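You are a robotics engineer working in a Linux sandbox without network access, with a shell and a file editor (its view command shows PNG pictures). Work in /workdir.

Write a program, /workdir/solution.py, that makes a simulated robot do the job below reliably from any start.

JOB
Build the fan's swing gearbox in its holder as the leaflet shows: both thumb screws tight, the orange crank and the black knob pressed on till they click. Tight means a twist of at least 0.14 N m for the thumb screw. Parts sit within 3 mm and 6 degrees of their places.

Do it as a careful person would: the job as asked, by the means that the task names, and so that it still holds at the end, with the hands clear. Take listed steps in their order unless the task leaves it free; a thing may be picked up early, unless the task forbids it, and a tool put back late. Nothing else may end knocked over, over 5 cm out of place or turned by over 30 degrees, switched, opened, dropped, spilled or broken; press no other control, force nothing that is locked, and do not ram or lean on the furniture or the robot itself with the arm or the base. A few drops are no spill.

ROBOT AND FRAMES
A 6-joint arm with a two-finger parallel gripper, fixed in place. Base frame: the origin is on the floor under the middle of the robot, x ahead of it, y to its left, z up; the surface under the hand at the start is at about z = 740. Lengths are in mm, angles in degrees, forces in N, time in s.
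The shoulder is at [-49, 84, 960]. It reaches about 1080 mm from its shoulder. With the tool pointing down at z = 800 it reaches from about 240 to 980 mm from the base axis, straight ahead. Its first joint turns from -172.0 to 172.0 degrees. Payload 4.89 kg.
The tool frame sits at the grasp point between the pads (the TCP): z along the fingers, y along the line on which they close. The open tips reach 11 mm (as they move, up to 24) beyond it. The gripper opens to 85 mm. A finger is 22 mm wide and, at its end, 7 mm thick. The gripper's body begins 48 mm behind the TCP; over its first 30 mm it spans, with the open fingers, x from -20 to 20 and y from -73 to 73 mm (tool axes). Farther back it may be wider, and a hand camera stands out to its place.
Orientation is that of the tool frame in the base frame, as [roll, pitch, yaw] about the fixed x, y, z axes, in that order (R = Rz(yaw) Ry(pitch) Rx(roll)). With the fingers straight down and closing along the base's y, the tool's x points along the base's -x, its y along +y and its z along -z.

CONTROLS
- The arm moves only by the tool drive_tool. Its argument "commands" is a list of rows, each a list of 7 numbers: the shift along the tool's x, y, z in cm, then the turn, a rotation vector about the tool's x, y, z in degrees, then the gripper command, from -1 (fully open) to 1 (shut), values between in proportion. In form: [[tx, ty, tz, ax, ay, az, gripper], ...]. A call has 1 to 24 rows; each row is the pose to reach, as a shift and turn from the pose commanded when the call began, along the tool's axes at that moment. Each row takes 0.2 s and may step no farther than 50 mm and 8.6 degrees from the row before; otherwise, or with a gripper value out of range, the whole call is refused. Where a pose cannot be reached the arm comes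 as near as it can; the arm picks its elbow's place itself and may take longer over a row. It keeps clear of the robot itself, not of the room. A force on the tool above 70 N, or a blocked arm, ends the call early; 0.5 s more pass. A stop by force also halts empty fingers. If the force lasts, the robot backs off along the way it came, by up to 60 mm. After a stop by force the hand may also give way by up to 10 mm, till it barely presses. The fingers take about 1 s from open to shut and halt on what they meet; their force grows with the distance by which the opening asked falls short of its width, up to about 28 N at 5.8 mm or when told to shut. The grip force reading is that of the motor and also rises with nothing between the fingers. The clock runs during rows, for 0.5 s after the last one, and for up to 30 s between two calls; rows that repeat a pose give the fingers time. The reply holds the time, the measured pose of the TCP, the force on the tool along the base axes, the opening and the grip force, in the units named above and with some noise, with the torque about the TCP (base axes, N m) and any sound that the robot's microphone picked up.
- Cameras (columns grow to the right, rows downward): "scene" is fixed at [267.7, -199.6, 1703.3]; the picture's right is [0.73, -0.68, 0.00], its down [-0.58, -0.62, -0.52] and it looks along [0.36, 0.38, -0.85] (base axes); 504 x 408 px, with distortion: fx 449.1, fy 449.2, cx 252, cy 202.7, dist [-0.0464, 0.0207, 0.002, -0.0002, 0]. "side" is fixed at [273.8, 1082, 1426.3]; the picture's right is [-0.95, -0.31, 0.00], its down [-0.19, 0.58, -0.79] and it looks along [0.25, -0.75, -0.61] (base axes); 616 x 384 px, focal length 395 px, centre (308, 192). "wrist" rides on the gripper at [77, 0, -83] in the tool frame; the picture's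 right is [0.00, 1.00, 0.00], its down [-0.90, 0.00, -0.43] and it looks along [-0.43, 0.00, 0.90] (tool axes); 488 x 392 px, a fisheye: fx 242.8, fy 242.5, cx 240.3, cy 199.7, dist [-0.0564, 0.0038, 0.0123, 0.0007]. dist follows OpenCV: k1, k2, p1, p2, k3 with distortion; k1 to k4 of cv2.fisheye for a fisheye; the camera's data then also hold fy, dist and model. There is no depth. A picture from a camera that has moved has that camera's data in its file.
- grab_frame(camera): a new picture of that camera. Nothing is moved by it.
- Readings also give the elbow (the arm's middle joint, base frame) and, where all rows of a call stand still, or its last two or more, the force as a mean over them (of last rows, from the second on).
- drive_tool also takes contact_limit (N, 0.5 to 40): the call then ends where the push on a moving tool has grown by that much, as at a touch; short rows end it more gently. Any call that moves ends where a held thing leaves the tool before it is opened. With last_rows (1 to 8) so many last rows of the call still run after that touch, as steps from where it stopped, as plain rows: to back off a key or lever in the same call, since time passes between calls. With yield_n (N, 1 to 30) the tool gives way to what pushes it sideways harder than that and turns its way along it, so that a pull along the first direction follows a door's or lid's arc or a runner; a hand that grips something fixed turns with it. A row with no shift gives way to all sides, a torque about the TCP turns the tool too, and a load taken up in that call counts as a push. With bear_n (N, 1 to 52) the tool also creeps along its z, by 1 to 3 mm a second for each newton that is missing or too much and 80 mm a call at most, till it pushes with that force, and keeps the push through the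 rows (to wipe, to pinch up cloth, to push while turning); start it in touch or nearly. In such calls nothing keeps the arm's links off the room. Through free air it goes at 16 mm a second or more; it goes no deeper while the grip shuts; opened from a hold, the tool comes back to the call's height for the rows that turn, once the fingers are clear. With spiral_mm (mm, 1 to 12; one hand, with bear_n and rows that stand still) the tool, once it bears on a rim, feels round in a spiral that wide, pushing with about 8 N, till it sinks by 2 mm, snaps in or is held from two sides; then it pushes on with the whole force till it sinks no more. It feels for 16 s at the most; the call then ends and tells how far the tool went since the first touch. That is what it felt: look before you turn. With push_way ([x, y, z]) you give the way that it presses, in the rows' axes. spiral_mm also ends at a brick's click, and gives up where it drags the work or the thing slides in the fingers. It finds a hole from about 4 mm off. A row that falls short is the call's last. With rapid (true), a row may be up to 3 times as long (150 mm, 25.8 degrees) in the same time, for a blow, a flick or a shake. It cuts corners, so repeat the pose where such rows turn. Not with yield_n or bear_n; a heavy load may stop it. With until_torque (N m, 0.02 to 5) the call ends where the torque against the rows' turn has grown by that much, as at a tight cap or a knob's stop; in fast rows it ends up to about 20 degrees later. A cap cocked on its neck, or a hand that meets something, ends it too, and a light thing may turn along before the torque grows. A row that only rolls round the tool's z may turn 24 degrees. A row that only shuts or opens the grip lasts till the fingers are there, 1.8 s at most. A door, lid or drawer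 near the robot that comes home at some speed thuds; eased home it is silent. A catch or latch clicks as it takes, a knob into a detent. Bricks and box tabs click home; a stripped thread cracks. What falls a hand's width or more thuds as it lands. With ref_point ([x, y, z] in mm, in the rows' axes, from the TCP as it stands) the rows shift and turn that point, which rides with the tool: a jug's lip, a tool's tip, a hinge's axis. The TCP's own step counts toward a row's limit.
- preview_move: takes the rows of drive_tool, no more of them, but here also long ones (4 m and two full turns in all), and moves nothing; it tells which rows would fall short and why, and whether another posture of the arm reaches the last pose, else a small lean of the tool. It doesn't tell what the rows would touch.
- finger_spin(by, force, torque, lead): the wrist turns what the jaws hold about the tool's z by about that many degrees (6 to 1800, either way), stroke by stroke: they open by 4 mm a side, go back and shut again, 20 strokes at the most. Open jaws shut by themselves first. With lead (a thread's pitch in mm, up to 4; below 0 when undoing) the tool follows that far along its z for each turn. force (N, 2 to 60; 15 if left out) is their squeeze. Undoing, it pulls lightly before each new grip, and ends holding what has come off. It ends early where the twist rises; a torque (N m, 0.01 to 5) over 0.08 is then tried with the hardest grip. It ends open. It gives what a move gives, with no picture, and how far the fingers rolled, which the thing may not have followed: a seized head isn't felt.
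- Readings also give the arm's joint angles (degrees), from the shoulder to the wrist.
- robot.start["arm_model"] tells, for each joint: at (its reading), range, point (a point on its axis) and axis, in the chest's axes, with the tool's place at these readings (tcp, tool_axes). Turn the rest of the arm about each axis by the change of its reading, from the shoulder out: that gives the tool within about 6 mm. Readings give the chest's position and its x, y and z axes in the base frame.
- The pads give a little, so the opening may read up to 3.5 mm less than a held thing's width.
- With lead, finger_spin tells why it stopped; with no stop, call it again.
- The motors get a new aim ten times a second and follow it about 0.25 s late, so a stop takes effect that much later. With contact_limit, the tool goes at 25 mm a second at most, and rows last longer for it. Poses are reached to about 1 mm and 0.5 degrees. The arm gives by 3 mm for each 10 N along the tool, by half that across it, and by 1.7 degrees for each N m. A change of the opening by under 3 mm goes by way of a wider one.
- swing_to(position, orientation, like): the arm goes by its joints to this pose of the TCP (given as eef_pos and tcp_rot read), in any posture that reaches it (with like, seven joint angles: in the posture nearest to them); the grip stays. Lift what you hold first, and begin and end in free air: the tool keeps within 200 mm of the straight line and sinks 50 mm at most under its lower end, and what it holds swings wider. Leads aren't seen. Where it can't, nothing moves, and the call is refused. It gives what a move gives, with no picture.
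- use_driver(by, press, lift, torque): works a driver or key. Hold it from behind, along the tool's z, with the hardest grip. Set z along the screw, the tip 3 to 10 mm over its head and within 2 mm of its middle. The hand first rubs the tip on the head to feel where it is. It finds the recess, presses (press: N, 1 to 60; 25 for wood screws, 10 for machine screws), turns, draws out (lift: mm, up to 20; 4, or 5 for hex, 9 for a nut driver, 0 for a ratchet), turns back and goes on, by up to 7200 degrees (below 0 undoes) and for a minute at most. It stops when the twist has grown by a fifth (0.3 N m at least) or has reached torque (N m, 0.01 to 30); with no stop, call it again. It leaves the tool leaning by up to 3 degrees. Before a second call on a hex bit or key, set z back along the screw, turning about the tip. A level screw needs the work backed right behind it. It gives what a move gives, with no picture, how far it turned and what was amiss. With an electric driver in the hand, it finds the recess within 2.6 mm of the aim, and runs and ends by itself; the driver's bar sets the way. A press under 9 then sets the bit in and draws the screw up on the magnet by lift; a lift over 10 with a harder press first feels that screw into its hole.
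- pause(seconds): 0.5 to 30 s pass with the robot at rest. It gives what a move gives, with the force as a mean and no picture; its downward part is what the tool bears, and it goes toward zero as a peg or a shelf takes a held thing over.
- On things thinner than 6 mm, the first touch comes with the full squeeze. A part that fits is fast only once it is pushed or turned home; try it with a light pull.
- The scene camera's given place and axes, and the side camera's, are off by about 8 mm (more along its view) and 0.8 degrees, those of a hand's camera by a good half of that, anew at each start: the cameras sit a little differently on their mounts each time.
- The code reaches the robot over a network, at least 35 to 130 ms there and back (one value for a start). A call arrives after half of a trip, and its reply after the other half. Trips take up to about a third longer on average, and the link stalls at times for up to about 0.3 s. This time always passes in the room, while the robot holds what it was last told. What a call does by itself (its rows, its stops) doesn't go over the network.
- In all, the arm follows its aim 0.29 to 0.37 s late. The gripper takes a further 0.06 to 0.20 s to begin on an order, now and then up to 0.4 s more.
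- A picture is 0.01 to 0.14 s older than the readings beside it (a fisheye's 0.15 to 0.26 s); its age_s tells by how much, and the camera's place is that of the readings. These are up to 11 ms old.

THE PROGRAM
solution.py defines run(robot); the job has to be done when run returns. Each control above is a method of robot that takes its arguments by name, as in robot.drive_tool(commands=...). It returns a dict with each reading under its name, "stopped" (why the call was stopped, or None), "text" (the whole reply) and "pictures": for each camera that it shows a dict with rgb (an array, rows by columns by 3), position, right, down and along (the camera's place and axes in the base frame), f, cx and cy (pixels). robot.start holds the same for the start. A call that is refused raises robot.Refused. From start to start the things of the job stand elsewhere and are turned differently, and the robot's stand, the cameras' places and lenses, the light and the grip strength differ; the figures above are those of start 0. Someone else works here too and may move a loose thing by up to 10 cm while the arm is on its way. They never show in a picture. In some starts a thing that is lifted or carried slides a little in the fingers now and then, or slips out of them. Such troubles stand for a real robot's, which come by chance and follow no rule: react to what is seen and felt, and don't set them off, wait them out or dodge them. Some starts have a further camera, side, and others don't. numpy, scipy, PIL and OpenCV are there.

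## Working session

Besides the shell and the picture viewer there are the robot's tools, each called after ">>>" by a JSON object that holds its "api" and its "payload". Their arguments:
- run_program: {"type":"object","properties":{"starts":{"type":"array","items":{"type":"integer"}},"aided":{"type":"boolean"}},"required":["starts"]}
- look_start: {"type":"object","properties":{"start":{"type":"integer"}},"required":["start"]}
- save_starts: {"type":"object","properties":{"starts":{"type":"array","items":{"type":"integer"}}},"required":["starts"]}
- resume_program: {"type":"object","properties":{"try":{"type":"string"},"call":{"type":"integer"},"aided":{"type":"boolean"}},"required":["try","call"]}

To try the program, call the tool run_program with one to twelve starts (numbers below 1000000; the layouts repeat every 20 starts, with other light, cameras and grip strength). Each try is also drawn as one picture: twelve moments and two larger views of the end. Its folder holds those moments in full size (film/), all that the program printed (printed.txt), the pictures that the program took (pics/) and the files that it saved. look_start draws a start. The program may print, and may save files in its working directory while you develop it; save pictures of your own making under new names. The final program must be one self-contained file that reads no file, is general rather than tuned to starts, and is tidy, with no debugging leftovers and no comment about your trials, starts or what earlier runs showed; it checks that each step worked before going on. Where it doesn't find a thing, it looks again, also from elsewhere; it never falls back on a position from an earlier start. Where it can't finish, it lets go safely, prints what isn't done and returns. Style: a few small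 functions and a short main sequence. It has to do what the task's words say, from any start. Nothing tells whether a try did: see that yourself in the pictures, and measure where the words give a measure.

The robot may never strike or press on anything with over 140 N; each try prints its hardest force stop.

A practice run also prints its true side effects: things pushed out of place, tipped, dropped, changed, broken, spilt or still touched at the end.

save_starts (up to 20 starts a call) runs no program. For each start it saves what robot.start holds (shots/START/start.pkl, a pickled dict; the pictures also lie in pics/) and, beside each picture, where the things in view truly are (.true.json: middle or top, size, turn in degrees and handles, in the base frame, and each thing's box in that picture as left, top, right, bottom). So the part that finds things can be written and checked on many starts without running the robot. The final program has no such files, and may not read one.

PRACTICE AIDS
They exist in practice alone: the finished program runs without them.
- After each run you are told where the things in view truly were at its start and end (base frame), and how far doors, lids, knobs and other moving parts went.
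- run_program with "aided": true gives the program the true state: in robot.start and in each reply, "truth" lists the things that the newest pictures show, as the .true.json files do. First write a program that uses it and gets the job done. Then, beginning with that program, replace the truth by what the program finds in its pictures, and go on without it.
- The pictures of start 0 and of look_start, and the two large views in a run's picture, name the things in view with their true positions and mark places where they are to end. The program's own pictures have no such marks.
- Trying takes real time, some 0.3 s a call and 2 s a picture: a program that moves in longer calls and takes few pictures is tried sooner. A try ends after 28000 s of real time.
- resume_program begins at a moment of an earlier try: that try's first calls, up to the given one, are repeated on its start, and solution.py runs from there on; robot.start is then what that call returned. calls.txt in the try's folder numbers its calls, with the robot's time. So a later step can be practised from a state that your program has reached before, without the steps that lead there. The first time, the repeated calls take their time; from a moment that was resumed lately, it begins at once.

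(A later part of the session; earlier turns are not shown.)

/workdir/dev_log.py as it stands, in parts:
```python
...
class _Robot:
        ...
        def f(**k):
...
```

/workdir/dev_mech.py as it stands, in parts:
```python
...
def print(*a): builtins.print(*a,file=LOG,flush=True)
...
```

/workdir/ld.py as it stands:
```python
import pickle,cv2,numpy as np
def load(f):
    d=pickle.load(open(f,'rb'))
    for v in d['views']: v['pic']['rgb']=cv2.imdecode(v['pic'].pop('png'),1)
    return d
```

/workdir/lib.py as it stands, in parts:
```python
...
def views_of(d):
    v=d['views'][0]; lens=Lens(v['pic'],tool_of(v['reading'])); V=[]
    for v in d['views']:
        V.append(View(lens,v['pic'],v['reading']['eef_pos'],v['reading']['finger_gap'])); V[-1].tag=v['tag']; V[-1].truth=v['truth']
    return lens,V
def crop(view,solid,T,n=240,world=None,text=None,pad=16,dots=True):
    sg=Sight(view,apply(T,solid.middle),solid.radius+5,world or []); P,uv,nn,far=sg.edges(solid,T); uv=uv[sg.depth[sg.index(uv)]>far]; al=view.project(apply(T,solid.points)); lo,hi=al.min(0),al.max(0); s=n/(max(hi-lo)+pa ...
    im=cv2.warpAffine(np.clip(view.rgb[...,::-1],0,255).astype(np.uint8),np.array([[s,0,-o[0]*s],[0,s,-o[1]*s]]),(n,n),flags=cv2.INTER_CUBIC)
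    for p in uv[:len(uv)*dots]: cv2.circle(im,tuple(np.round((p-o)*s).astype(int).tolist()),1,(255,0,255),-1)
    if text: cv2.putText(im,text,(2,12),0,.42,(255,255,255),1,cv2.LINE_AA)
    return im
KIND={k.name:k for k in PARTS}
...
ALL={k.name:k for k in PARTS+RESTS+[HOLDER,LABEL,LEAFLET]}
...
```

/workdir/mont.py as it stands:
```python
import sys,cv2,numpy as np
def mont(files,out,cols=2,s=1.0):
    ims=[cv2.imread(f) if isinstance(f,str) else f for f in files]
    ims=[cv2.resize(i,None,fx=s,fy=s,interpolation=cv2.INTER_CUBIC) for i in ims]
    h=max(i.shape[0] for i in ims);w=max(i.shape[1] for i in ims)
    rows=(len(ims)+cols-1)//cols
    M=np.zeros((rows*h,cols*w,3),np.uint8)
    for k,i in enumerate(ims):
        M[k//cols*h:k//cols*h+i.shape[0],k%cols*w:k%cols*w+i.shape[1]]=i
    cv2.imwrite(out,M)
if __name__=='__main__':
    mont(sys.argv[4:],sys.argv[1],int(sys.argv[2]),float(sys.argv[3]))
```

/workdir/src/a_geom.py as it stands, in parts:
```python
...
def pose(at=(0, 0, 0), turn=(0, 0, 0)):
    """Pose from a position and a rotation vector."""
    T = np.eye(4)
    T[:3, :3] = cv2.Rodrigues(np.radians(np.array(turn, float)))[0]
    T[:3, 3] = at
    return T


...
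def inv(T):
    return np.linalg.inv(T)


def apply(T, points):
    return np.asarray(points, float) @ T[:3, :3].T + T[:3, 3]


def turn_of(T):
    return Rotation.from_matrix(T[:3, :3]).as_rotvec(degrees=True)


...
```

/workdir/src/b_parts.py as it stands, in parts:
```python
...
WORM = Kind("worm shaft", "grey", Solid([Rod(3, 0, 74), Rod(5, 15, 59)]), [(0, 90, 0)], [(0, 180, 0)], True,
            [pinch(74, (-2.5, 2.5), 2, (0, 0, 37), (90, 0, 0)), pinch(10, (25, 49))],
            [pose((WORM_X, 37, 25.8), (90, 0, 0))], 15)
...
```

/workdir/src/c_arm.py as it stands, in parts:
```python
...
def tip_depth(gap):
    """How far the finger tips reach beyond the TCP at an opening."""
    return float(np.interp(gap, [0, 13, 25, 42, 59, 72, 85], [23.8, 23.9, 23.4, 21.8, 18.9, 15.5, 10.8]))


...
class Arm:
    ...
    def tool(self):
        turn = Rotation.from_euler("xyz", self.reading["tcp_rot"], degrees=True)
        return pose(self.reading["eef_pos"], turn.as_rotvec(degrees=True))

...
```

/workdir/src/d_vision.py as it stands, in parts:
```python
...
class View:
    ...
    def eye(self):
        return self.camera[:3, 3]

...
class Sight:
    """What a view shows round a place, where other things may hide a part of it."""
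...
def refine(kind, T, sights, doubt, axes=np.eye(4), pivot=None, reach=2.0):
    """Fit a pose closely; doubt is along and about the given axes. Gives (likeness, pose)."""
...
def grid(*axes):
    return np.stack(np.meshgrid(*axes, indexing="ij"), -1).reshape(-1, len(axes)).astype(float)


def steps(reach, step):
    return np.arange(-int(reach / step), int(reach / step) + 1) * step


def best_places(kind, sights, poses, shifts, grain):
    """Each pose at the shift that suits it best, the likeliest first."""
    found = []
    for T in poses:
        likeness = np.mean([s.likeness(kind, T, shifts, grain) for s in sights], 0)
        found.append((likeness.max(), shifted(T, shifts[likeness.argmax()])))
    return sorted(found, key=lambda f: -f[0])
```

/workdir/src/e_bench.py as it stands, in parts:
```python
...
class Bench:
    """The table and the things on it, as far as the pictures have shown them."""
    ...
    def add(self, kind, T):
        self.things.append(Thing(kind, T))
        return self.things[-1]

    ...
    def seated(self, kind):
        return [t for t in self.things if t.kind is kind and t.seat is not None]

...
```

```bash
cd /workdir && grep -v "discover\|follow\|choose_end" runs/015_start0/log.txt | cut -c1-190
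```

```text
[39 74s] survey v18 [609.93 250.35 750.03] -90.00 cpu 48
[39 74s]  == gear case
[47 122s]  take v20 w 56 gap 55.8 gf 28.0 lean 0 tip [-0.1  0.  16.3] err [0.2 0.3 0. ] tilt 0/0 yaw 128/128 
[52 132s]   measure_grip v22 None mid [-0.36 -2.97 16.67] err [-0.3  0.3  0.6] tilt 0/0 yaw -90/-90 
[52 132s]   measure_works v22  
[55 135s]      > drive_ at [-0.44  0.19  0.2 ] err [ 0.2 -0.2  0.2] tilt 0/0 yaw -90/-90 F [-0.5, 0.1, -0.3] gap 55.8   row 8: touch
[55 137s]   lower v22 True drop 0.0 
[58 141s]  is_seated v23 True err [-0.1 -0.6  0. ] tilt 0/0 yaw -90/-90 
[58 141s]  == brass bush
[65 154s]  take v25 w 11.7 gap 12.0 gf 27.9 lean 0 tip [-0.9 -0.3  7.3] err [-0.6  0.4 -0. ] tilt 0/0 
[69 161s]   measure_grip v27 None mid [ 0.72  0.02 25.22] err [ 0.1  0.2 -0.4] tilt 0/0 
[69 161s]   measure_works v27 case [-0.29  0.39] 0.0  tilt 0/0 yaw -90/-90 
[72 164s]      > drive_ at [-9.98 -0.03  8.  ] err [-0.7 -0.4 -0. ] tilt 0/0 F [-0.2, 0.0, 0.5] gap 12.0   row 5: touch
[75 168s]      > drive_ at [-10.4   -0.17   4.1 ] err [0.1 0.1 0.1] tilt 0/0 F [0.5, -0.7, 0.1] gap 12.0   row 6: touch
[75 170s]   lower v27 True drop 0.0 
[78 174s]  is_seated v28 True err [ 0.3 -0.4 -0. ] tilt 0/0 
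[78 174s]  == brass bush
[85 185s]  take v30 w 11.7 gap 11.9 gf 28.0 lean 0 tip [0.  0.2 7.3] err [-0.5  1.1 -0. ] tilt 0/1 
[89 194s]   measure_grip v32 None mid [ 0.25  0.   25.22] err [ 0.  -0.3  0.2] tilt 0/1 
[89 194s]   measure_works v32 case [-0.47  0.31] 0.0  tilt 0/0 yaw -90/-90 
[92 198s]      > drive_ at [16.82  0.39  8.3 ] err [-0.4  0.   0.3] tilt 0/1 F [-0.2, 0.2, 0.1] gap 11.9   row 6: touch
[95 201s]      > drive_ at [16.22 -0.21  4.  ] err [ 0.  -0.4 -0. ] tilt 0/1 F [-0.1, 0.6, 1.0] gap 11.9   row 6: touch
[95 203s]   lower v32 True drop 0.0 
[98 208s]  is_seated v33 True err [ 0.2 -0.6 -0. ] tilt 0/0 
[98 208s]  == worm saddle
[105 221s]  take v35 w 7.8 gap 7.9 gf 27.7 lean 0 tip [-3.6 -0.   4. ] err [ 0.  -0.6 -0.2] tilt 0/0 yaw -36/-36 
[110 231s]   measure_grip v37 None mid [-3.52  0.02 18.08] err [ 0.2 -0.5 -0.2] tilt 0/0 yaw 90/90 
[110 231s]   measure_works v37 case [-0.16  0.22] 0.0  tilt 0/0 yaw -90/-90 
[113 234s]      > drive_ at [-30.58  26.36  18.21] err [-0.4 -0.9  0. ] tilt 0/0 yaw 90/90 F [0.7, -0.4, 0.7] gap 7.9   row 17: touch
[113 238s]   lower v37 True drop 0.0 
[116 242s]  is_seated v38 True err [-0.4 -0.8 -0.2] tilt 0/0 yaw 90/90 
[116 242s]  == worm saddle
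[123 258s]  take v40 w 7.8 gap 7.2 gf 27.6 lean 1 tip [ 3.7 -0.   4.4] err [0.3 0.5 0.5] tilt 1/0 yaw -69/-69 
[127 264s]   measure_grip v42 None mid [-3.75  0.01 18.45] err [0.3 0.1 1. ] tilt 0/1 yaw -90/-90 
[127 264s]   measure_works v42 case [-0.26  0.34] 0.1  tilt 0/0 yaw -90/-90 
[130 268s]      > drive_ at [-30.53 -26.55  18.73] err [-0.3  0.1  0.6] tilt 0/1 yaw -90/-90 F [-0.6, -0.3, 0.5] gap 7.2   row 17: touch
[130 272s]   lower v42 True drop 0.0 
[133 276s]  is_seated v43 True err [-0.3  0.3 -0.2] tilt 0/0 yaw -90/-90 
[133 276s]  == clutch spindle
[140 288s]  take v45 w 6 gap 6.0 gf 25.7 lean 3 tip [-0.2 -0.1 38.2] err [0.2 0.2 0.8] tilt 3/0 
[144 296s]   measure_grip v47 None mid [ 0.21 -0.09 31.54] err [ 0.5 -0.6  0.9] tilt 0/3 
[144 296s]   measure_works v47 case [-0.14  0.55] 0.0  tilt 0/0 yaw -90/-90 
[147 299s]      > drive_ at [-10.52  -0.47   7.13] err [-0.1 -0.1  0.7] tilt 0/2 F [-1.0, -0.5, -0.8] gap 6.0   row 10: touch
[150 304s]      > drive_ at [-10.32  -0.27   7.13] err [ 0.1 -0.3  0.7] tilt 0/2 F [1.4, 0.9, -0.2] gap 6.0   row 5: touch
[153 307s]      > drive_ at [-8.93 -0.05  7.23] err [ 0.6 -0.5  0.8] tilt 0/2 F [-0.1, 1.2, -0.1] gap 6.0   row 5: touch
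[156 311s]      > drive_ at [-10.74   0.42   7.23] err [0.9 0.1 0.8] tilt 0/1 F [-0.9, -0.6, 0.5] gap 6.0   row 5: touch
[159 315s]      > drive_ at [-10.64  -0.88   7.33] err [0.6 0.  0.9] tilt 0/1 F [-0.1, -0.1, -0.1] gap 6.0   row 5: touch
[162 319s]      > drive_ at [-9.08  1.21  7.13] err [ 0.5 -0.3  0.7] tilt 0/0 F [1.2, 0.8, 0.2] gap 6.0   row 5: touch
[165 322s]      > drive_ at [-10.93   0.01   7.13] err [ 0.5 -0.6  0.7] tilt 0/0 F [1.5, -0.3, 0.2] gap 6.0   row 5: touch
[168 326s]      > drive_ at [-8.58  0.    7.13] err [1.3 0.2 0.7] tilt 0/1 F [-0.6, -0.3, -0.5] gap 6.0   row 5: touch
[171 330s]      > drive_ at [-10.75   1.19   7.13] err [0.8 0.2 0.7] tilt 0/0 F [0.2, -0.8, 0.5] gap 6.0   row 5: touch
[174 334s]      > drive_ at [-10.33  -1.11   6.93] err [ 0.4 -0.2  0.5] tilt 0/0 F [1.7, -0.7, -0.4] gap 6.0   row 5: touch
[177 338s]      > drive_ at [-8.95  0.79  7.13] err [1.4 0.4 0.7] tilt 0/0 F [0.6, 0.1, 0.1] gap 6.0   row 4: touch
[180 341s]      > drive_ at [-11.29   0.58   7.33] err [ 1.  -0.1  0.9] tilt 0/1 F [0.8, -0.1, 1.0] gap 6.0   row 5: touch
[183 345s]      > drive_ at [-9.2  -1.61  7.13] err [ 0.8 -0.2  0.7] tilt 0/1 F [0.3, 0.4, -0.2] gap 6.0   row 5: touch
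[186 349s]      > drive_ at [-9.31  1.98  7.13] err [ 0.5 -0.1  0.7] tilt 0/1 F [-0.6, 0.7, 1.1] gap 6.0   row 5: touch
[189 353s]      > drive_ at [-11.22  -0.62   7.13] err [ 0.9 -0.2  0.7] tilt 0/1 F [0.5, -1.0, 0.0] gap 6.0   row 5: touch
[192 357s]      > drive_ at [-8.45 -0.31  7.23] err [ 1.3 -0.1  0.8] tilt 0/0 F [-0.7, -0.7, 0.6] gap 6.0   row 5: touch
[193 359s]   lower v47 False drop 0.0 
[193 359s]   TROUBLE put it doesn't go in
[195 363s]     > drive_ at [159.82 -39.74  -9.07] err [ 1.  -0.4  0.5] tilt 0/0 F [0.5, 0.2, 0.1] gap 6.0   row 13: touch
[203 379s]  take v49 w 6 gap 6.0 gf 25.8 lean 0 tip [ 0.4  0.1 37.8] err [ 0.  -0.3 -0.5] tilt 0/0 
[207 386s]   measure_grip v51 None mid [ 0.31 -0.04 31.17] err [-0.3  0.3  0.1] tilt 0/0 
[207 386s]   measure_works v51 case [ 0.47 -0.49] -0.0  tilt 0/0 yaw -90/-90 
[210 389s]      > drive_ at [-10.31   0.23   6.1 ] err [-0.3  0.2 -0.4] tilt 0/0 F [0.1, -0.4, -0.2] gap 6.0   row 10: touch
[210 392s]   lower v51 True drop 0.0 
[213 396s]  is_seated v52 True err [-0.6 -0.1 -0.9] tilt 0/0 
[213 396s]  == large gear
[220 407s]  take v54 w 6 gap 5.6 gf 26.3 lean 0 tip [ 0.1  0.1 31.3] err [-0.3 -0.2 -1. ] tilt 0/0 
[224 414s]   measure_grip v56 None mid [ 0.19 -0.   28.17] err [ 0.3  0.2 -0.4] tilt 0/0 
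[224 414s]   measure_works v56 case [ 0.49 -0.49] 0.0  tilt 0/0 yaw -90/-90 | spindle [-2.11  0.54] 0.0  tilt 2/0 
[227 418s]      > drive_ at [16.57  0.7   6.1 ] err [ 0.2 -0.6 -0.9] tilt 0/0 F [-0.1, 0.3, 0.8] gap 5.6   row 10: touch
[227 421s]   lower v56 True drop 0.0 
[230 425s]  is_seated v57 True err [-0.6 -0.5 -0.4] tilt 0/0 
[230 425s]  == gear sleeve
[237 438s]  take v59 w 11.8 gap 11.6 gf 27.8 lean 0 tip [0.2 0.2 3.3] err [-0.1 -0.2 -0.5] tilt 0/0 
[241 446s]   measure_grip v61 None mid [-0.09  0.04 19.67] err [0.6 0.  0.2] tilt 0/0 
[241 446s]   measure_works v61 case [ 0.33 -0.29] -0.1  tilt 0/0 yaw -90/-90 | spindle [-0.08  0.48] -0.1  tilt 1/0 | gear [0.08 0.55] -0.1  tilt 1/0 
[244 449s]      > drive_ at [16.43  0.31 29.3 ] err [-0.1 -0.4 -0.2] tilt 0/0 F [-0.4, 0.0, -0.5] gap 11.6   
[245 455s]      > drive_ at [16.43  0.01 22.2 ] err [-0.4 -0.4  0.7] tilt 0/0 F [-0.2, 1.0, 1.1] gap 11.6   row 6: touch
[245 457s]   lower v61 True drop 0.0 
[248 461s]  is_seated v62 True err [-0.4 -0.4  0.1] tilt 0/0 
[248 461s]  == worm wheel
[255 476s]  take v64 w 29 gap 28.8 gf 28.2 lean 0 tip [-0.  -0.   0.5] err [ 0.6  0.3 -0.5] tilt 0/0 
[259 485s]   measure_grip v66 None mid [ 0.1   0.01 20.07] err [-0.2  0.  -0.1] tilt 0/0 
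[259 485s]   measure_works v66 case [ 0.47 -0.24] 0.1  tilt 0/0 yaw -90/-90 | spindle [-0.49  0.06] 0.1  tilt 0/0 | gear [-3.97 -0.91] 0.0  tilt 4/0 
[262 488s]      > drive_ at [-10.23   0.27  40.  ] err [-0.1  0.1  0.5] tilt 0/0 F [-0.3, -0.1, -0.1] gap 28.8   
[262 493s]   lower v66 True drop 18.0 
[265 497s]  is_seated v67 True err [-0.3 -0.1  0.1] tilt 0/0 
[265 497s]  == worm shaft
[272 514s]  take v69 w 74 gap 74.1 gf 27.7 lean 0 tip [ 1.6  0.2 37. ] err [ 0.9  0.2 -3.5] tilt 90/15 
[276 521s]   measure_grip v71 None mid [ 0.35 -0.01 13.18] err [-0.1  0.8 -3.3] tilt 90/15 
[276 521s]   measure_works v71 case [ 0.41 -0.35] -0.1  tilt 0/0 yaw -90/-90 | spindle [-0.39  0.02] -0.1  tilt 0/0 | gear [0.15 0.23] -0.1  tilt 0/0 
[279 525s]      > drive_ at [-30.76 -36.95  24.35] err [-0.3  0.7 -3.7] tilt 90/15 F [-0.1, -0.2, 0.0] gap 74.1   
[279 529s]   lower v71 True drop 0.0 
[282 533s]  is_seated v72 True err [-0.4  0.6 -0.2] tilt 90/15 
[282 533s]  == clutch collar
[289 546s]  take v74 w 17.6 gap 17.5 gf 27.6 lean 0 tip [-0.1 -0.1  2.9] err [ 0.   0.6 -0.6] tilt 0/0 
[293 552s]   measure_grip v76 None mid [-0.    0.02 23.22] err [-0.3  0.4 -0.1] tilt 0/0 
[293 552s]   measure_works v76 case [ 0.53 -0.31] 0.0  tilt 0/0 yaw -90/-90 | spindle [-0.54 -0.05] 0.0  tilt 1/0 | gear [-0.6   1.51] 0.0  tilt 2/0 
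[296 556s]      > drive_ at [-9.32 -0.09 35.2 ] err [ 0.5  0.1 -0.4] tilt 0/0 F [0.7, -0.3, 0.6] gap 17.5   
[297 561s]      > drive_ at [-9.82 -0.09 30.  ] err [0.5 0.6 0.4] tilt 0/0 F [0.0, -0.1, 0.4] gap 17.5   row 5: touch
[297 563s]   lower v76 True drop 0.0 
[300 567s]  is_seated v77 True err [ 0.6  0.8 -0. ] tilt 0/0 
[300 567s]  == gearbox cover
[307 583s]  take v79 w 44 gap 44.2 gf 27.6 lean 0 tip [3.2 0.2 5.3] err [-0.  -0.3 -0.1] tilt 0/0 yaw -168/-168 
[312 592s]   measure_grip v81 None mid [-0.34  3.28 20.88] err [ 1.1  0.5 -0.2] tilt 0/0 yaw -90/-90 
[312 592s]   measure_works v81 case [ 0.55 -0.6 ] -0.0  tilt 0/0 yaw -90/-90 | spindle [0.2  0.12] -0.0  tilt 0/0 | gear [-1.26  1.02] -0.0  tilt 2/0 
[315 596s]      > drive_ at [ 0.1  -0.49 37.8 ] err [ 0.8 -0.3 -0.3] tilt 0/0 yaw -90/-90 F [0.1, 0.4, 0.5] gap 44.2   row 23: touch
[315 601s]   lower v81 True drop 0.0 
[318 605s]  is_seated v82 True err [ 1.3  0.8 -0.1] tilt 0/0 yaw -90/-90 
[318 605s]  == thumb screw
[325 616s]  take v84 w 21.5 gap 21.8 gf 27.8 lean 0 tip [ 0.1  0.3 18.9] err [-0.1  0.2  0.5] tilt 0/0 
[329 623s]   measure_grip v86 None mid [ 0.62  0.03 26.97] err [-0.4  0.2 -0.6] tilt 0/0 
[329 623s]   measure_works v86 case [0.31 0.17] -0.2  tilt 0/0 yaw -90/-90 | spindle [ 0.23 -1.34] -0.2  tilt 1/1 | gear [ 0.51 -1.53] -0.2  tilt 2/2 
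[332 627s]      > drive_ at [51.05  0.02 33.  ] err [-0.1 -0.  -0.5] tilt 0/0 F [-1.6, 0.2, 1.6] gap 21.8   
[332 629s]   lower v86 True drop 0.0 
[335 633s]  is_seated v87 True err [-0.1 -0.3  0. ] tilt 0/0 
[335 633s]  == thumb screw
[342 644s]  take v89 w 21.5 gap 21.1 gf 27.4 lean 0 tip [-0.1  0.1 18.5] err [-0.7  0.2  0.5] tilt 0/0 
[346 652s]   measure_grip v91 None mid [ 0.33  0.01 26.57] err [-0.3 -0.1 -0.2] tilt 0/0 
[346 652s]   measure_works v91 case [0.8 0.6] 0.0  tilt 0/0 yaw -90/-90 | spindle [-0.42 -0.27] 0.0  tilt 1/0 | gear [-0.21 -0.05] 0.0  tilt 0/0 
[349 655s]      > drive_ at [-51.27  -0.27  33.2 ] err [ 0.2 -0.2 -0.3] tilt 0/0 F [-0.4, 1.9, -0.1] gap 21.1   row 9: touch
[349 658s]   lower v91 True drop 0.0 
[352 662s]  is_seated v92 True err [ 0.5 -0.1  0. ] tilt 0/0 
[385 755s]    > drive_  F [0.0, 1.0, -0.2] gap 21.2   row 7: the torque grew by the amount asked
[388 762s]    > finger  F [0.3, -0.4, 0.0] gap 32.5  7.0 the twist at the wrist rose to the torque asked for
[389 776s]    > finger  F [-0.5, -0.4, -0.6] gap 32.5  0.0 the twist at the wrist rose to the torque asked for
[389 790s] tighten v92 err [ 0.6 -0.7  5. ] tilt 0/0 
[422 882s]    > drive_  F [-0.2, 0.3, -0.4] gap 21.2   row 5: the torque grew by the amount asked
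[425 889s]    > finger  F [-0.2, -0.3, -0.7] gap 32.1  25.0 the twist at the wrist rose to the torque asked for
[426 904s]    > finger  F [-0.4, 0.1, 0.6] gap 32.6  5.0 the twist at the wrist rose to the torque asked for
[426 918s] tighten v92 err [ 0.5 -0.1  5. ] tilt 0/0 
[426 918s]  == pull knob
[433 930s]  take v94 w 18.5 gap 18.5 gf 27.4 lean 0 tip [-0.5  0.   8.6] err [-0.4  0.8 -0.7] tilt 0/0 
[437 937s]   measure_grip v96 None mid [ 0.42  0.02 22.02] err [-0.1  0.3 -0.5] tilt 0/0 
[437 937s]   measure_works v96 case [0.64 0.65] -0.1  tilt 0/0 yaw -90/-90 | spindle [-0.48 -0.39] -0.1  tilt 1/0 | gear [-0.03 -0.05] -0.1  tilt 0/0 
[440 940s]      > drive_ at [-10.42   0.41  58.4 ] err [ 0.   0.1 -0.3] tilt 0/0 F [-0.1, 0.7, -1.4] gap 18.5 snap  row 10: touch
[440 943s]   lower v96 True drop 0.0 
[443 947s]  is_seated v97 True err [ 0.6 -0.3 -0.4] tilt 0/0 
[443 947s]  == swing crank
[450 960s]  take v99 w 25.3 gap 24.9 gf 28.1 lean 0 tip [-0.1  0.   1.8] err [ 0.1  0.3 -0.5] tilt 0/0 yaw 53/53 
[455 970s]   measure_grip v101 None mid [-0.35 -0.01 16.67] err [0.  0.1 0. ] tilt 0/0 yaw -90/-90 
[455 970s]   measure_works v101 case [0.44 0.46] 0.6  tilt 0/0 yaw -89/-90 | spindle [ 0.   -1.06] 0.6  tilt 1/0 | gear [-0.11  0.27] 0.6  tilt 0/0 
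[458 974s]      > drive_ at [16.97  0.07 50.9 ] err [-0.4 -1.1  0.4] tilt 0/0 yaw -90/-89 F [-0.6, 0.5, -0.3] gap 24.9 snap  row 10: touch
[458 977s]   lower v101 True drop 0.0 
[461 981s]  is_seated v102 True err [-0.4 -0.5  0. ] tilt 0/0 yaw -89/-89 
[462 984s] cpu 75.655146656
```

View /workdir/runs/015_start0/film.png

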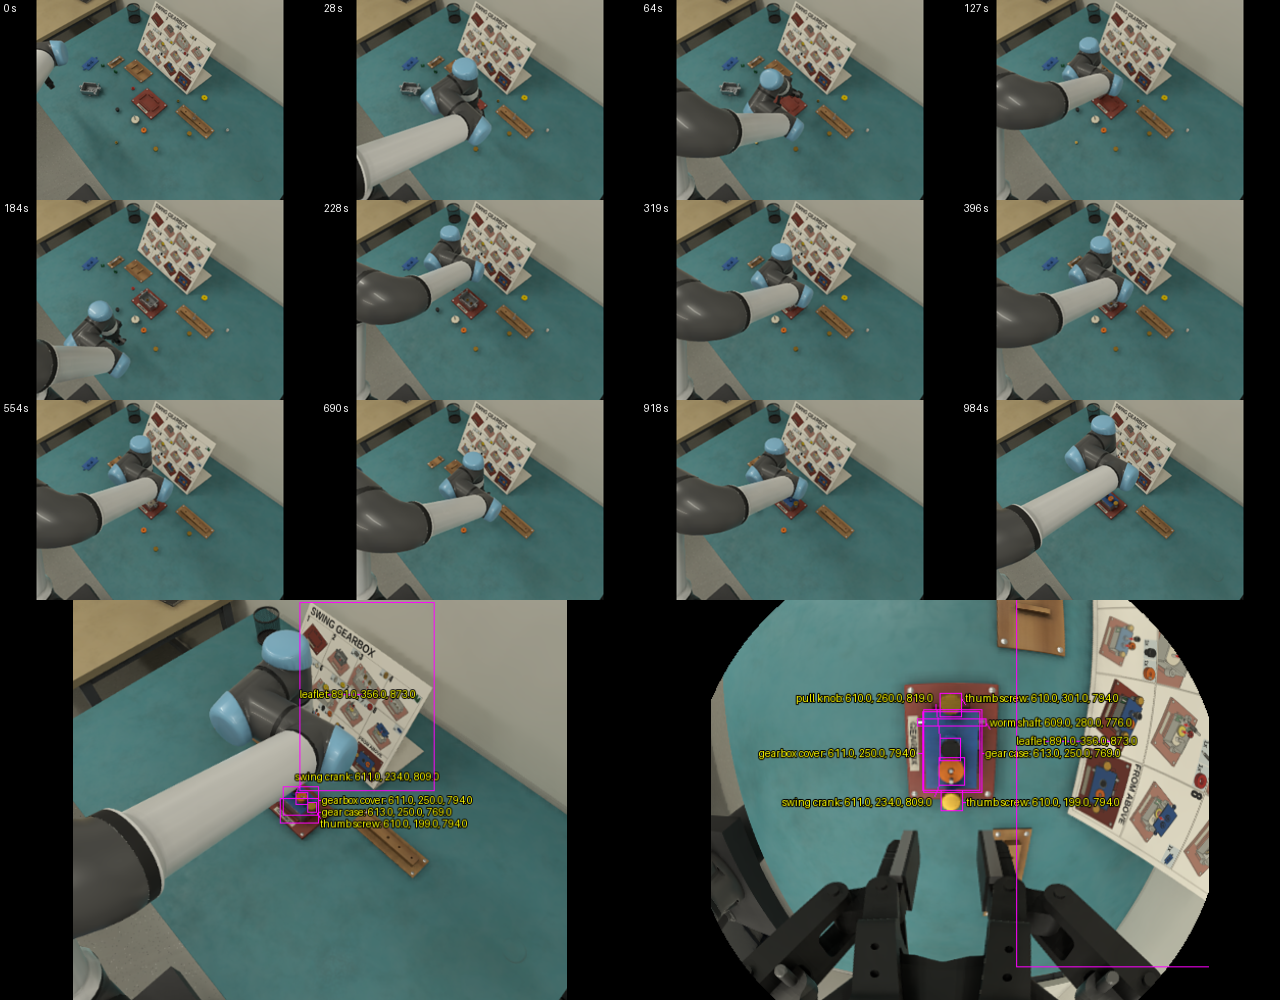

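```bash
cd /workdir && grep ">\|take" runs/015_start7/log.txt | cut -c1-130 | grep -v "row [0-9]*: touch" | head -50 | sed 's/drive_//; s/gf [0-9.]*//' ; cat >> lib.py <<'E'
def state_bench(st):
    b=Bench(); b.table=st['table']
    for n,T,seat in st['things']: b.add(ALL[n],T).seat=seat
    return b
def run_of(name):
    d=load(f'/workdir/runs/{name}/data.pkl'); lens,V=views_of(d); lens.mount=d['state']['mount']
    for v,r in zip(V,d['views']): v.state=r['state']; v.reading=r['reading']; v.n=r['n']
    return d,V
E
cat > t17.py <<'E'
from lib import *
import sys
d,V=run_of(sys.argv[1]); ims=[]
for i,v in enumerate(V):
    if v.tag[-1]=='put' and V[i-1].tag[-1]=='put':
        b=state_bench(v.state); t=b.things[v.state['held']]
        ims.append(crop(v,t.kind.solid,v.tool@v.state['grip'],200,text=f'v{i}',pad=30))
    if v.tag[-1]=='is_seated':
        b=state_bench(v.state); t=b.seated(KIND[v.tag[0]])[-1]
        ims.append(crop(v,t.kind.solid,t.pose,200,[u for u in b.things if u is not t],text=f'v{i}',pad=30))
mont(ims,'v/a.png',8)
E
python3 t17.py 015_start7
```

```text
[47 116s]  take v20 w 56 gap 56.1  lean 0 tip [ 0.1 -0.  16.6] err [-0.4 -0.2 -0.1] tilt 0/0 yaw 160/160 
[54 127s]      >  at [ 0.06 -0.17  1.3 ] err [-0.3 -0.1 -0.8] tilt 0/0 yaw -90/-90 F [1.0, 1.6, -1.0] gap 56.1   row 8: touc
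[57 131s]      >  at [-0.04 -0.17 -0.2 ] err [-0.3 -0.  -0.3] tilt 0/0 yaw -90/-90 F [-0.1, -0.3, 0.2] gap 56.1   row 4: tou
[67 149s]  take v25 w 11.7 gap 11.6  lean 0 tip [0.1 0.1 7.7] err [-0.1  0.1 -0.1] tilt 0/0 
[84 177s]  take v30 w 11.7 gap 11.4  lean 0 tip [0.5 0.3 7.4] err [-0.7  0.6 -0.1] tilt 0/0 
[101 209s]  take v35 w 7.8 gap 7.6  lean 0 tip [4.5 0.  4.6] err [-0.8 -0.1 -0.3] tilt 0/0 yaw -73/108 
[108 217s]      >  at [-30.76  25.95  17.81] err [-0.1 -0.3 -0.5] tilt 0/0 yaw -90/90 F [0.0, 0.2, 0.4] gap 7.6   row 17: to
[118 239s]  take v40 w 7.8 gap 7.6  lean 16 tip [-4.3  0.   8.2] err [-0.8  0.9  1. ] tilt 1/0 yaw 16/16 
[125 250s]      >  at [-30.63 -26.31  19.25] err [ 0.1 -0.5  1. ] tilt 0/1 yaw 90/90 F [0.3, -0.3, 1.1] gap 7.6   row 17: to
[128 256s]      >  at [-30.85 -26.61  20.33] err [-0.3 -0.4  1.1] tilt 0/1 yaw 90/90 F [1.1, 0.5, -1.1] gap 7.6   row 4: tou
[131 260s]      >  at [-29.73 -26.75  19.65] err [-0.4 -0.4  1.4] tilt 0/1 yaw 90/90 F [0.1, -0.1, 0.6] gap 7.6   row 5: tou
[134 264s]      >  at [-30.73 -26.45  19.55] err [-0.1 -0.4  1.3] tilt 0/1 yaw 90/90 F [0.1, 0.8, 0.6] gap 7.6   row 4: touc
[137 267s]      >  at [-30.81 -26.55  19.28] err [-0.2 -0.5  1. ] tilt 1/0 yaw 90/90 F [0.7, -0.4, -0.4] gap 7.6   row 5: to
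[147 285s]  take v45 w 6 gap 6.2  lean 1 tip [ 0.   0.2 37.5] err [-0.2  0.3 -0.2] tilt 1/0 
[164 314s]  take v50 w 6 gap 6.0  lean 0 tip [ 0.1 -0.2 30.7] err [-0.4  0.2 -0.1] tilt 0/0 
[181 344s]  take v55 w 11.8 gap 11.6  lean 0 tip [0.1 0.  3.3] err [-0.7  0.3 -0.6] tilt 0/0 
[188 355s]      >  at [16.46  0.44 27.  ] err [-0.1 -0.  -0.6] tilt 0/0 F [-0.3, 0.1, -0.2] gap 11.6   
[199 382s]  take v60 w 29 gap 29.2  lean 0 tip [0.4 0.8 1. ] err [ 0.1  0.1 -0.6] tilt 0/0 
[206 392s]      >  at [-9.49  0.16 40.4 ] err [-0.4 -0.2 -0.2] tilt 0/0 F [0.3, 0.3, -0.7] gap 29.2   
[216 417s]  take v65 w 74 gap 73.8  lean 0 tip [ 2.1  0.8 37. ] err [-0.8  1.4 -2.9] tilt 90/15 
[223 428s]      >  at [-30.93 -37.51  23.81] err [-0.   1.1 -3.2] tilt 90/15 F [0.0, -0.3, 0.0] gap 73.8   
[233 448s]  take v70 w 17.6 gap 17.5  lean 0 tip [-0.4 -0.7  2.7] err [ 0.5 -0.1 -0.7] tilt 0/0 
[240 458s]      >  at [-9.38  0.15 34.3 ] err [-0.3  0.5 -0.4] tilt 0/0 F [0.5, 0.1, -0.6] gap 17.5   
[251 485s]  take v75 w 44 gap 44.6  lean 0 tip [ 3.2 -0.7  5.1] err [ 0.   0.  -0.2] tilt 0/0 yaw -2/-2 
[258 496s]      >  at [-0.41  0.17 37.9 ] err [ 0.6 -0.3 -0.3] tilt 0/0 yaw -90/-90 F [0.3, 1.0, 1.1] gap 44.6   row 23: tou
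[268 515s]  take v80 w 21.5 gap 22.3  lean 0 tip [ 0.   0.5 19.1] err [-0.2 -0.7 -0.6] tilt 0/1 
[285 543s]  take v85 w 21.5 gap 21.7  lean 0 tip [-0.2  0.8 18.9] err [-0.1  1.  -0.6] tilt 0/0 
[328 649s]    >   F [1.5, -1.0, 0.0] gap 21.1   row 6: the torque grew by the amount asked
[331 656s]    > finger  F [-0.2, 0.3, 0.0] gap 33.1  9.0 the twist at the wrist rose to the torque asked for
[332 670s]    > finger  F [-0.7, 0.4, 0.3] gap 32.3  1.0 the twist at the wrist rose to the torque asked for
[365 775s]    >   F [0.0, -0.3, 0.6] gap 21.3   row 6: the torque grew by the amount asked
[368 782s]    > finger  F [-0.5, -0.2, 0.9] gap 33.2  26.0 the twist at the wrist rose to the torque asked for
[369 797s]    > finger  F [-0.1, 0.2, 0.0] gap 31.9  1.0 the twist at the wrist rose to the torque asked for
[376 821s]  take v90 w 18.5 gap 18.5  lean 0 tip [0.2 0.3 8.1] err [-0.3  0.1 -0.8] tilt 0/0 
[393 850s]  take v95 w 25.3 gap 25.0  lean 0 tip [0.4 0.  1.3] err [-0.8 -0.1 -0.6] tilt 0/0 yaw 30/30 
[401 863s]      >  at [16.28 -0.22 50.9 ] err [-0.1  0.3  0.3] tilt 0/0 yaw -90/-90 F [-0.4, 0.3, -0.7] gap 25.0 snap  row 1
```

View /workdir/v/a.png

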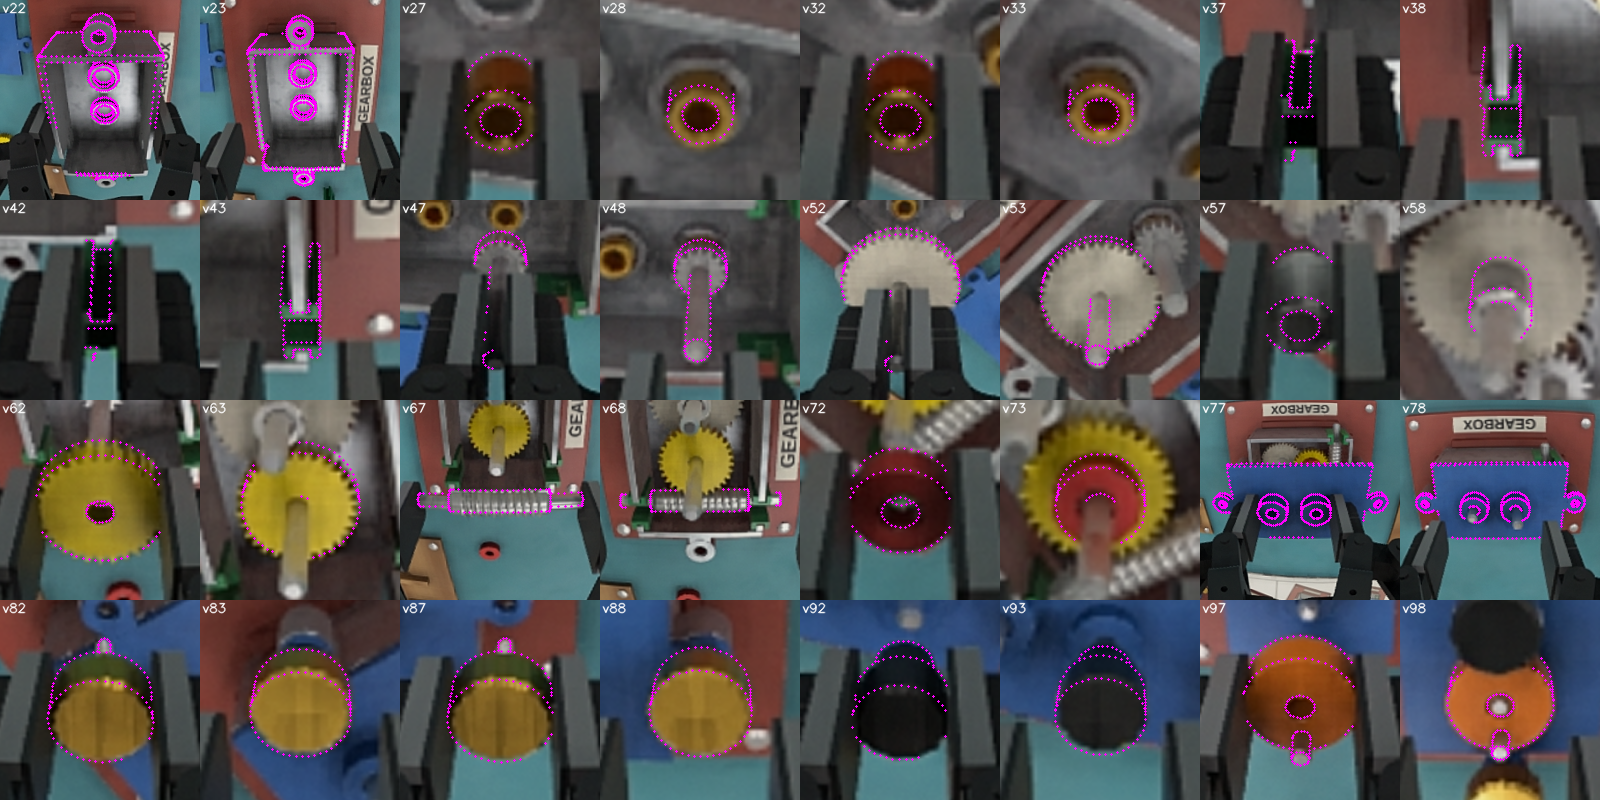

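```bash
cd /workdir && cat > t18.py <<'E'
from lib import *
import sys,copy
def intool(v):
    v=copy.copy(v); v.tool=np.eye(4); return v
def slid(kind,grip,width,views):
    sights=[Sight(intool(v),apply(grip,kind.solid.middle),kind.solid.radius+25,[]) for v in views]
    kept=refine(kind,grip,sights,[0.3,0.1,0.01,0.05,0.1,0.5],reach=1)
    P=apply(grip,kind.solid.points); pv=np.array([0,0,(tip_depth(width)+P[:,2].min())/2])
    poses=[pose(pv,(0,a,0))@pose(-pv)@grip for a in steps(27,min(3,60/kind.solid.radius))]
    rough=best_places(kind,sights,poses,grid(steps(1.5,.5),[0],np.arange(-1,8,.5)),1)
    best=max((refine(kind,T,sights,[0.3,0.1,0.5,0.05,3,0.5],pivot=apply(inv(T),pv),reach=1) for _,T in rough[:3]),key=lambda f:f[0])
    return kept,best,pv
for name in sys.argv[1:]:
  d,V=run_of(name)
  for i,v in enumerate(V):
    if v.tag[-1]=='put' and V[i-1].tag[-1]=='put':
        b=state_bench(v.state); k=b.things[v.state['held']].kind; g=v.state['grip']; w=v.state['width']; o=f'{k.name:15s}'
        for vs in ([V[i-1]],[v],[V[i-1],v]):
            kept,best,pv=slid(k,g,w,vs)
            foot=k.solid.middle if k is WORM else (0,0,0)
            def e(T): dd=apply(T,foot)-apply(kept[1],foot); return f'({dd[0]:4.1f},{dd[2]:4.1f},{turn_of(T@inv(kept[1]))[1]:3.0f})'
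            g2=pose(pv-[0,0,2.5],(0,13*(-1)**i,0))@pose(-pv)@g; k2,b2,_=slid(k,g2,w,vs)
            o+=f' | {kept[0]:.2f} {best[0]-kept[0]:+.2f}{e(best[1])} {b2[0]-k2[0]:+.2f}{e(b2[1])}'
        print(o)
E
export OMP_NUM_THREADS=1 OPENBLAS_NUM_THREADS=1; time python3 t18.py 015_start7 015_start0
```

```text
gear case       | 0.59 +0.00(-0.2,-0.0, -0) +0.23(-0.1,-0.1, -0) | 0.60 +0.01( 0.0,-0.3, -0) +0.25(-0.2, 0.1, -0) | 0.59 +0.00(-0.1,-0.2, -0) +0.25(-0.0,-0.2, -0)
brass bush      | 0.60 +0.04(-0.3,-0.9, -3) +0.19( 0.4,-2.3, -4) | 0.52 +0.05(-1.0,-0.5, -5) +0.11(-1.4, 0.3, -5) | 0.56 +0.04(-0.8,-0.4, -4) +0.13( 0.4,-2.3, -4)
brass bush      | 0.58 +0.02(-0.5,-1.0, -5) +0.11( 0.7,-2.8, -5) | 0.42 +0.11(-5.5,-2.5,-28) +0.10( 0.4,-2.4, -5) | 0.50 +0.04(-0.4,-1.0, -5) +0.11( 0.3,-2.4, -6)
worm saddle     | 0.46 +0.02(-0.5,-0.3, -4) +0.10(-1.2, 0.7, -4) | 0.40 +0.02(-3.1, 0.3, -9) +0.05(-3.1, 0.2, -9) | 0.43 +0.03(-0.9, 0.5, -4) +0.07(-0.2,-0.7, -4)
worm saddle     | 0.47 -0.00(-0.9, 1.9,  0) +0.07(-1.8, 2.5, -3) | 0.40 -0.01(-3.5, 2.8,-15) +0.06(-2.4, 2.7, -5) | 0.44 -0.01(-2.2, 3.2, -2) +0.06(-2.2, 2.7, -4)
clutch spindle  | 0.47 +0.01( 0.2, 0.6,  1) +0.23( 0.4,-0.1,  0) | 0.25 +0.02(-3.1,-0.4, -3) +0.04(-2.3,-1.4, -1) | 0.36 +0.00( 0.8,-0.8,  0) +0.10( 0.6,-0.2,  1)
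large gear      | 0.46 +0.04( 2.5,-1.1,  6) +0.19( 1.9,-3.2,  5) | 0.35 +0.01( 0.6, 1.3,  2) +0.05( 0.8,-1.4, -0) | 0.41 -0.00( 0.7, 1.2,  3) +0.11( 1.8,-3.2,  5)
gear sleeve     | 0.30 +0.04( 1.5, 7.2, -0) +0.24(-4.2, 3.7,-32) | 0.28 +0.11(-1.0, 6.9,-17) +0.23(-3.5, 2.9,-38) | 0.29 +0.09(-0.9, 6.9,-16) +0.18(-3.2, 3.0,-37)
worm wheel      | 0.63 +0.05(-0.1, 0.5,  8) +0.17( 2.2,-2.5,  7) | 0.60 +0.02( 1.0,-1.1,  6) +0.21( 1.9,-2.2,  7) | 0.62 +0.02( 1.2,-1.0,  6) +0.17( 2.2,-2.4,  7)
worm shaft      | 0.47 +0.15(-0.6, 0.2,-17) +0.02( 1.0,-1.9,-31) | 0.42 +0.13(-1.0, 0.0,-18) -0.05( 0.5,-0.8,  4) | 0.44 +0.13(-0.9, 0.3,-18) -0.06( 1.4,-2.5,-31)
clutch collar   | 0.63 +0.04(-1.5, 1.4, -8) +0.06( 0.9,-2.3, -9) | 0.59 +0.06(-2.4, 2.3,-13) +0.15(-1.1, 0.9,-12) | 0.61 +0.05(-2.1, 2.2, -8) +0.09(-1.0, 0.6, -8)
gearbox cover   | 0.78 -0.00(-0.1,-0.1, -1) +0.36(-0.3, 0.2, -1) | 0.76 -0.00( 0.1,-0.4, -1) +0.33( 0.3,-0.6, -1) | 0.77 +0.00(-0.3, 0.2, -1) +0.33( 0.5,-0.8, -0)
thumb screw     | 0.57 +0.05(-11.4,-1.9,-28) +0.10( 2.2,-0.9,  4) | 0.54 +0.12(-11.0,-1.1,-25) +0.14(-3.5,-1.0, -8) | 0.56 +0.10(-11.5,-2.0,-28) +0.10(-2.2,-0.8, -5)
thumb screw     | 0.58 +0.04(-10.2,-2.4,-27) +0.20(-14.4,-1.0,-32) | 0.58 +0.12(-11.0,-2.6,-27) +0.31(-12.5,-4.7,-32) | 0.57 +0.11(-11.8,-3.0,-28) +0.24(-15.0,-1.0,-32)
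pull knob       | 0.62 -0.05( 0.3,-1.2, -2) +0.14(-0.3,-0.4, -2) | 0.50 +0.01(-0.3,-0.3, -2) +0.09(-4.5, 0.9,-16) | 0.57 -0.05( 0.3,-1.2, -2) +0.16(-0.8, 0.7, -2)
swing crank     | 0.69 -0.00(-0.2, 0.0, -2) +0.32( 1.1,-1.0,  4) | 0.67 +0.00( 1.2,-1.1,  4) +0.33( 1.2,-1.0,  4) | 0.67 +0.00( 1.0,-1.0,  3) +0.29( 1.0,-0.9,  3)
gear case       | 0.60 +0.00(-0.2, 0.1, -0) +0.24(-0.0,-0.3, -0) | 0.60 +0.01(-0.2, 0.1, -0) +0.27(-0.3, 0.2, -0) | 0.61 +0.00(-0.1, 0.0, -0) +0.25(-0.1,-0.0, -0)
brass bush      | 0.56 +0.02(-0.9, 0.3,  3) +0.14(-0.0,-2.7, -7) | 0.54 +0.03(-1.1,-0.5, -6) +0.14(-5.7,-4.3,-40) | 0.54 +0.04(-1.0,-0.4, -5) +0.13( 0.2,-2.6, -6)
brass bush      | 0.53 -0.00( 0.5, 0.3,  8) +0.13( 4.2,-3.9, 40) | 0.45 +0.07(-0.3,-0.7,  2) +0.04(-0.1,-2.4, -8) | 0.49 +0.05(-0.8,-0.9, -7) +0.07(-0.1,-2.2, -8)
worm saddle     | 0.29 +0.10(-3.2, 1.1,-26) +0.18(-3.1, 0.9,-26) | 0.24 +0.04(-1.4, 0.0, -2) +0.03(-2.5,-1.3, -6) | 0.27 +0.08(-1.4, 0.1, -1) +0.11(-0.9,-0.6, -2)
worm saddle     | 0.35 +0.02( 0.1,-1.0, -4) +0.07(-0.0,-0.9, -5) | 0.41 +0.03(-0.2,-0.7, -4) +0.10(-0.8, 0.3, -4) | 0.38 +0.02( 0.2,-1.0, -4) +0.08( 0.1,-0.8, -4)
clutch spindle  | 0.43 +0.05( 0.6,-1.2,  2) +0.26( 1.2,-3.6,  1) | 0.24 +0.02(-2.4, 4.9, -1) +0.05( 3.0,-3.2,  5) | 0.34 +0.03( 0.6,-1.2,  2) +0.15( 1.6,-3.4,  2)
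clutch spindle  | 0.44 -0.02(-0.2,-0.6, -1) +0.18(-2.1, 2.5, -2) | 0.23 +0.03( 1.6,-0.2,  4) +0.03(-3.3,-3.6, -3) | 0.33 +0.02( 1.7,-1.1,  3) +0.12( 1.4,-1.0,  3)
large gear      | 0.49 +0.02( 2.6,-1.2,  6) +0.23( 4.1,-2.9,  8) | 0.30 +0.03( 0.6,-1.3,  3) +0.11( 2.1,-3.6,  5) | 0.40 +0.00( 2.4,-1.2,  6) +0.14( 1.8,-3.9,  4)
gear sleeve     | 0.62 -0.01(-1.6, 1.4, -2) +0.22(-2.2, 2.4, -2) | 0.63 -0.01( 0.1,-1.2, -4) +0.21(-0.3,-0.5, -3) | 0.63 -0.00( 0.3,-1.1, -2) +0.22(-2.3, 2.3, -2)
worm wheel      | 0.57 +0.09(-0.1, 0.1,  6) +0.19( 1.9,-2.6,  8) | 0.60 +0.06( 1.2,-1.1,  6) +0.23( 1.3,-1.4,  7) | 0.58 +0.08( 0.4,-0.4,  7) +0.22( 1.2,-1.4,  7)
worm shaft      | 0.13 +0.55(-1.8,-0.6, -9) -0.03(-0.0,-2.9,-31) | 0.16 +0.39(-1.8,-0.5, -9) -0.03(-0.2,-1.6, -9) | 0.16 +0.44(-1.9,-0.5, -9) -0.21(-0.2,-1.5, -9)
clutch collar   | 0.64 +0.06(-2.6, 1.7,-24) +0.08( 0.6,-1.9,-10) | 0.62 +0.03(-2.4, 1.9,-13) +0.20(-2.2, 1.9,-11) | 0.62 +0.02(-2.7, 2.3,-19) +0.10( 0.5,-1.8, -9)
gearbox cover   | 0.79 -0.00( 0.1,-0.3, -0) +0.38(-0.2, 0.2, -0) | 0.78 +0.00( 0.0,-0.2, -0) +0.35(-0.1,-0.0, -0) | 0.78 +0.00(-0.0,-0.1, -0) +0.37(-0.0,-0.1, -0)
thumb screw     | 0.57 +0.07(-10.2,-3.7,-27) +0.18( 0.4,-2.3, -2) | 0.58 +0.12(-11.1,-3.8,-28) +0.14( 0.5,-2.3, -2) | 0.57 +0.11(-11.5,-4.1,-29) +0.15( 0.4,-2.2, -2)
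thumb screw     | 0.53 +0.02(-0.3,-0.8, -1) +0.19(-14.6,-5.5,-35) | 0.55 +0.17(-11.5,-3.9,-29) +0.21(-11.4,-5.9,-31) | 0.54 +0.13(-12.9,-2.6,-30) +0.20(-14.6,-5.6,-36)
pull knob       | 0.63 -0.03(-0.1,-0.8, -1) +0.14(-0.0,-1.1, -5) | 0.42 +0.03(-5.6,-2.2,-26) +0.11(-0.0,-1.1, -5) | 0.53 -0.05( 0.1,-1.0, -1) +0.12( 0.1,-1.5, -6)
swing crank     | 0.69 +0.00( 0.1,-0.3, -0) +0.32( 2.0,-2.4,  1) | 0.68 +0.02( 0.8,-0.7,  4) +0.32( 1.8,-2.0,  4) | 0.68 +0.01( 0.5,-0.7,  0) +0.30( 1.4,-1.7,  2)
real	0m50.500s
user	0m49.003s
sys	0m0.926s
```

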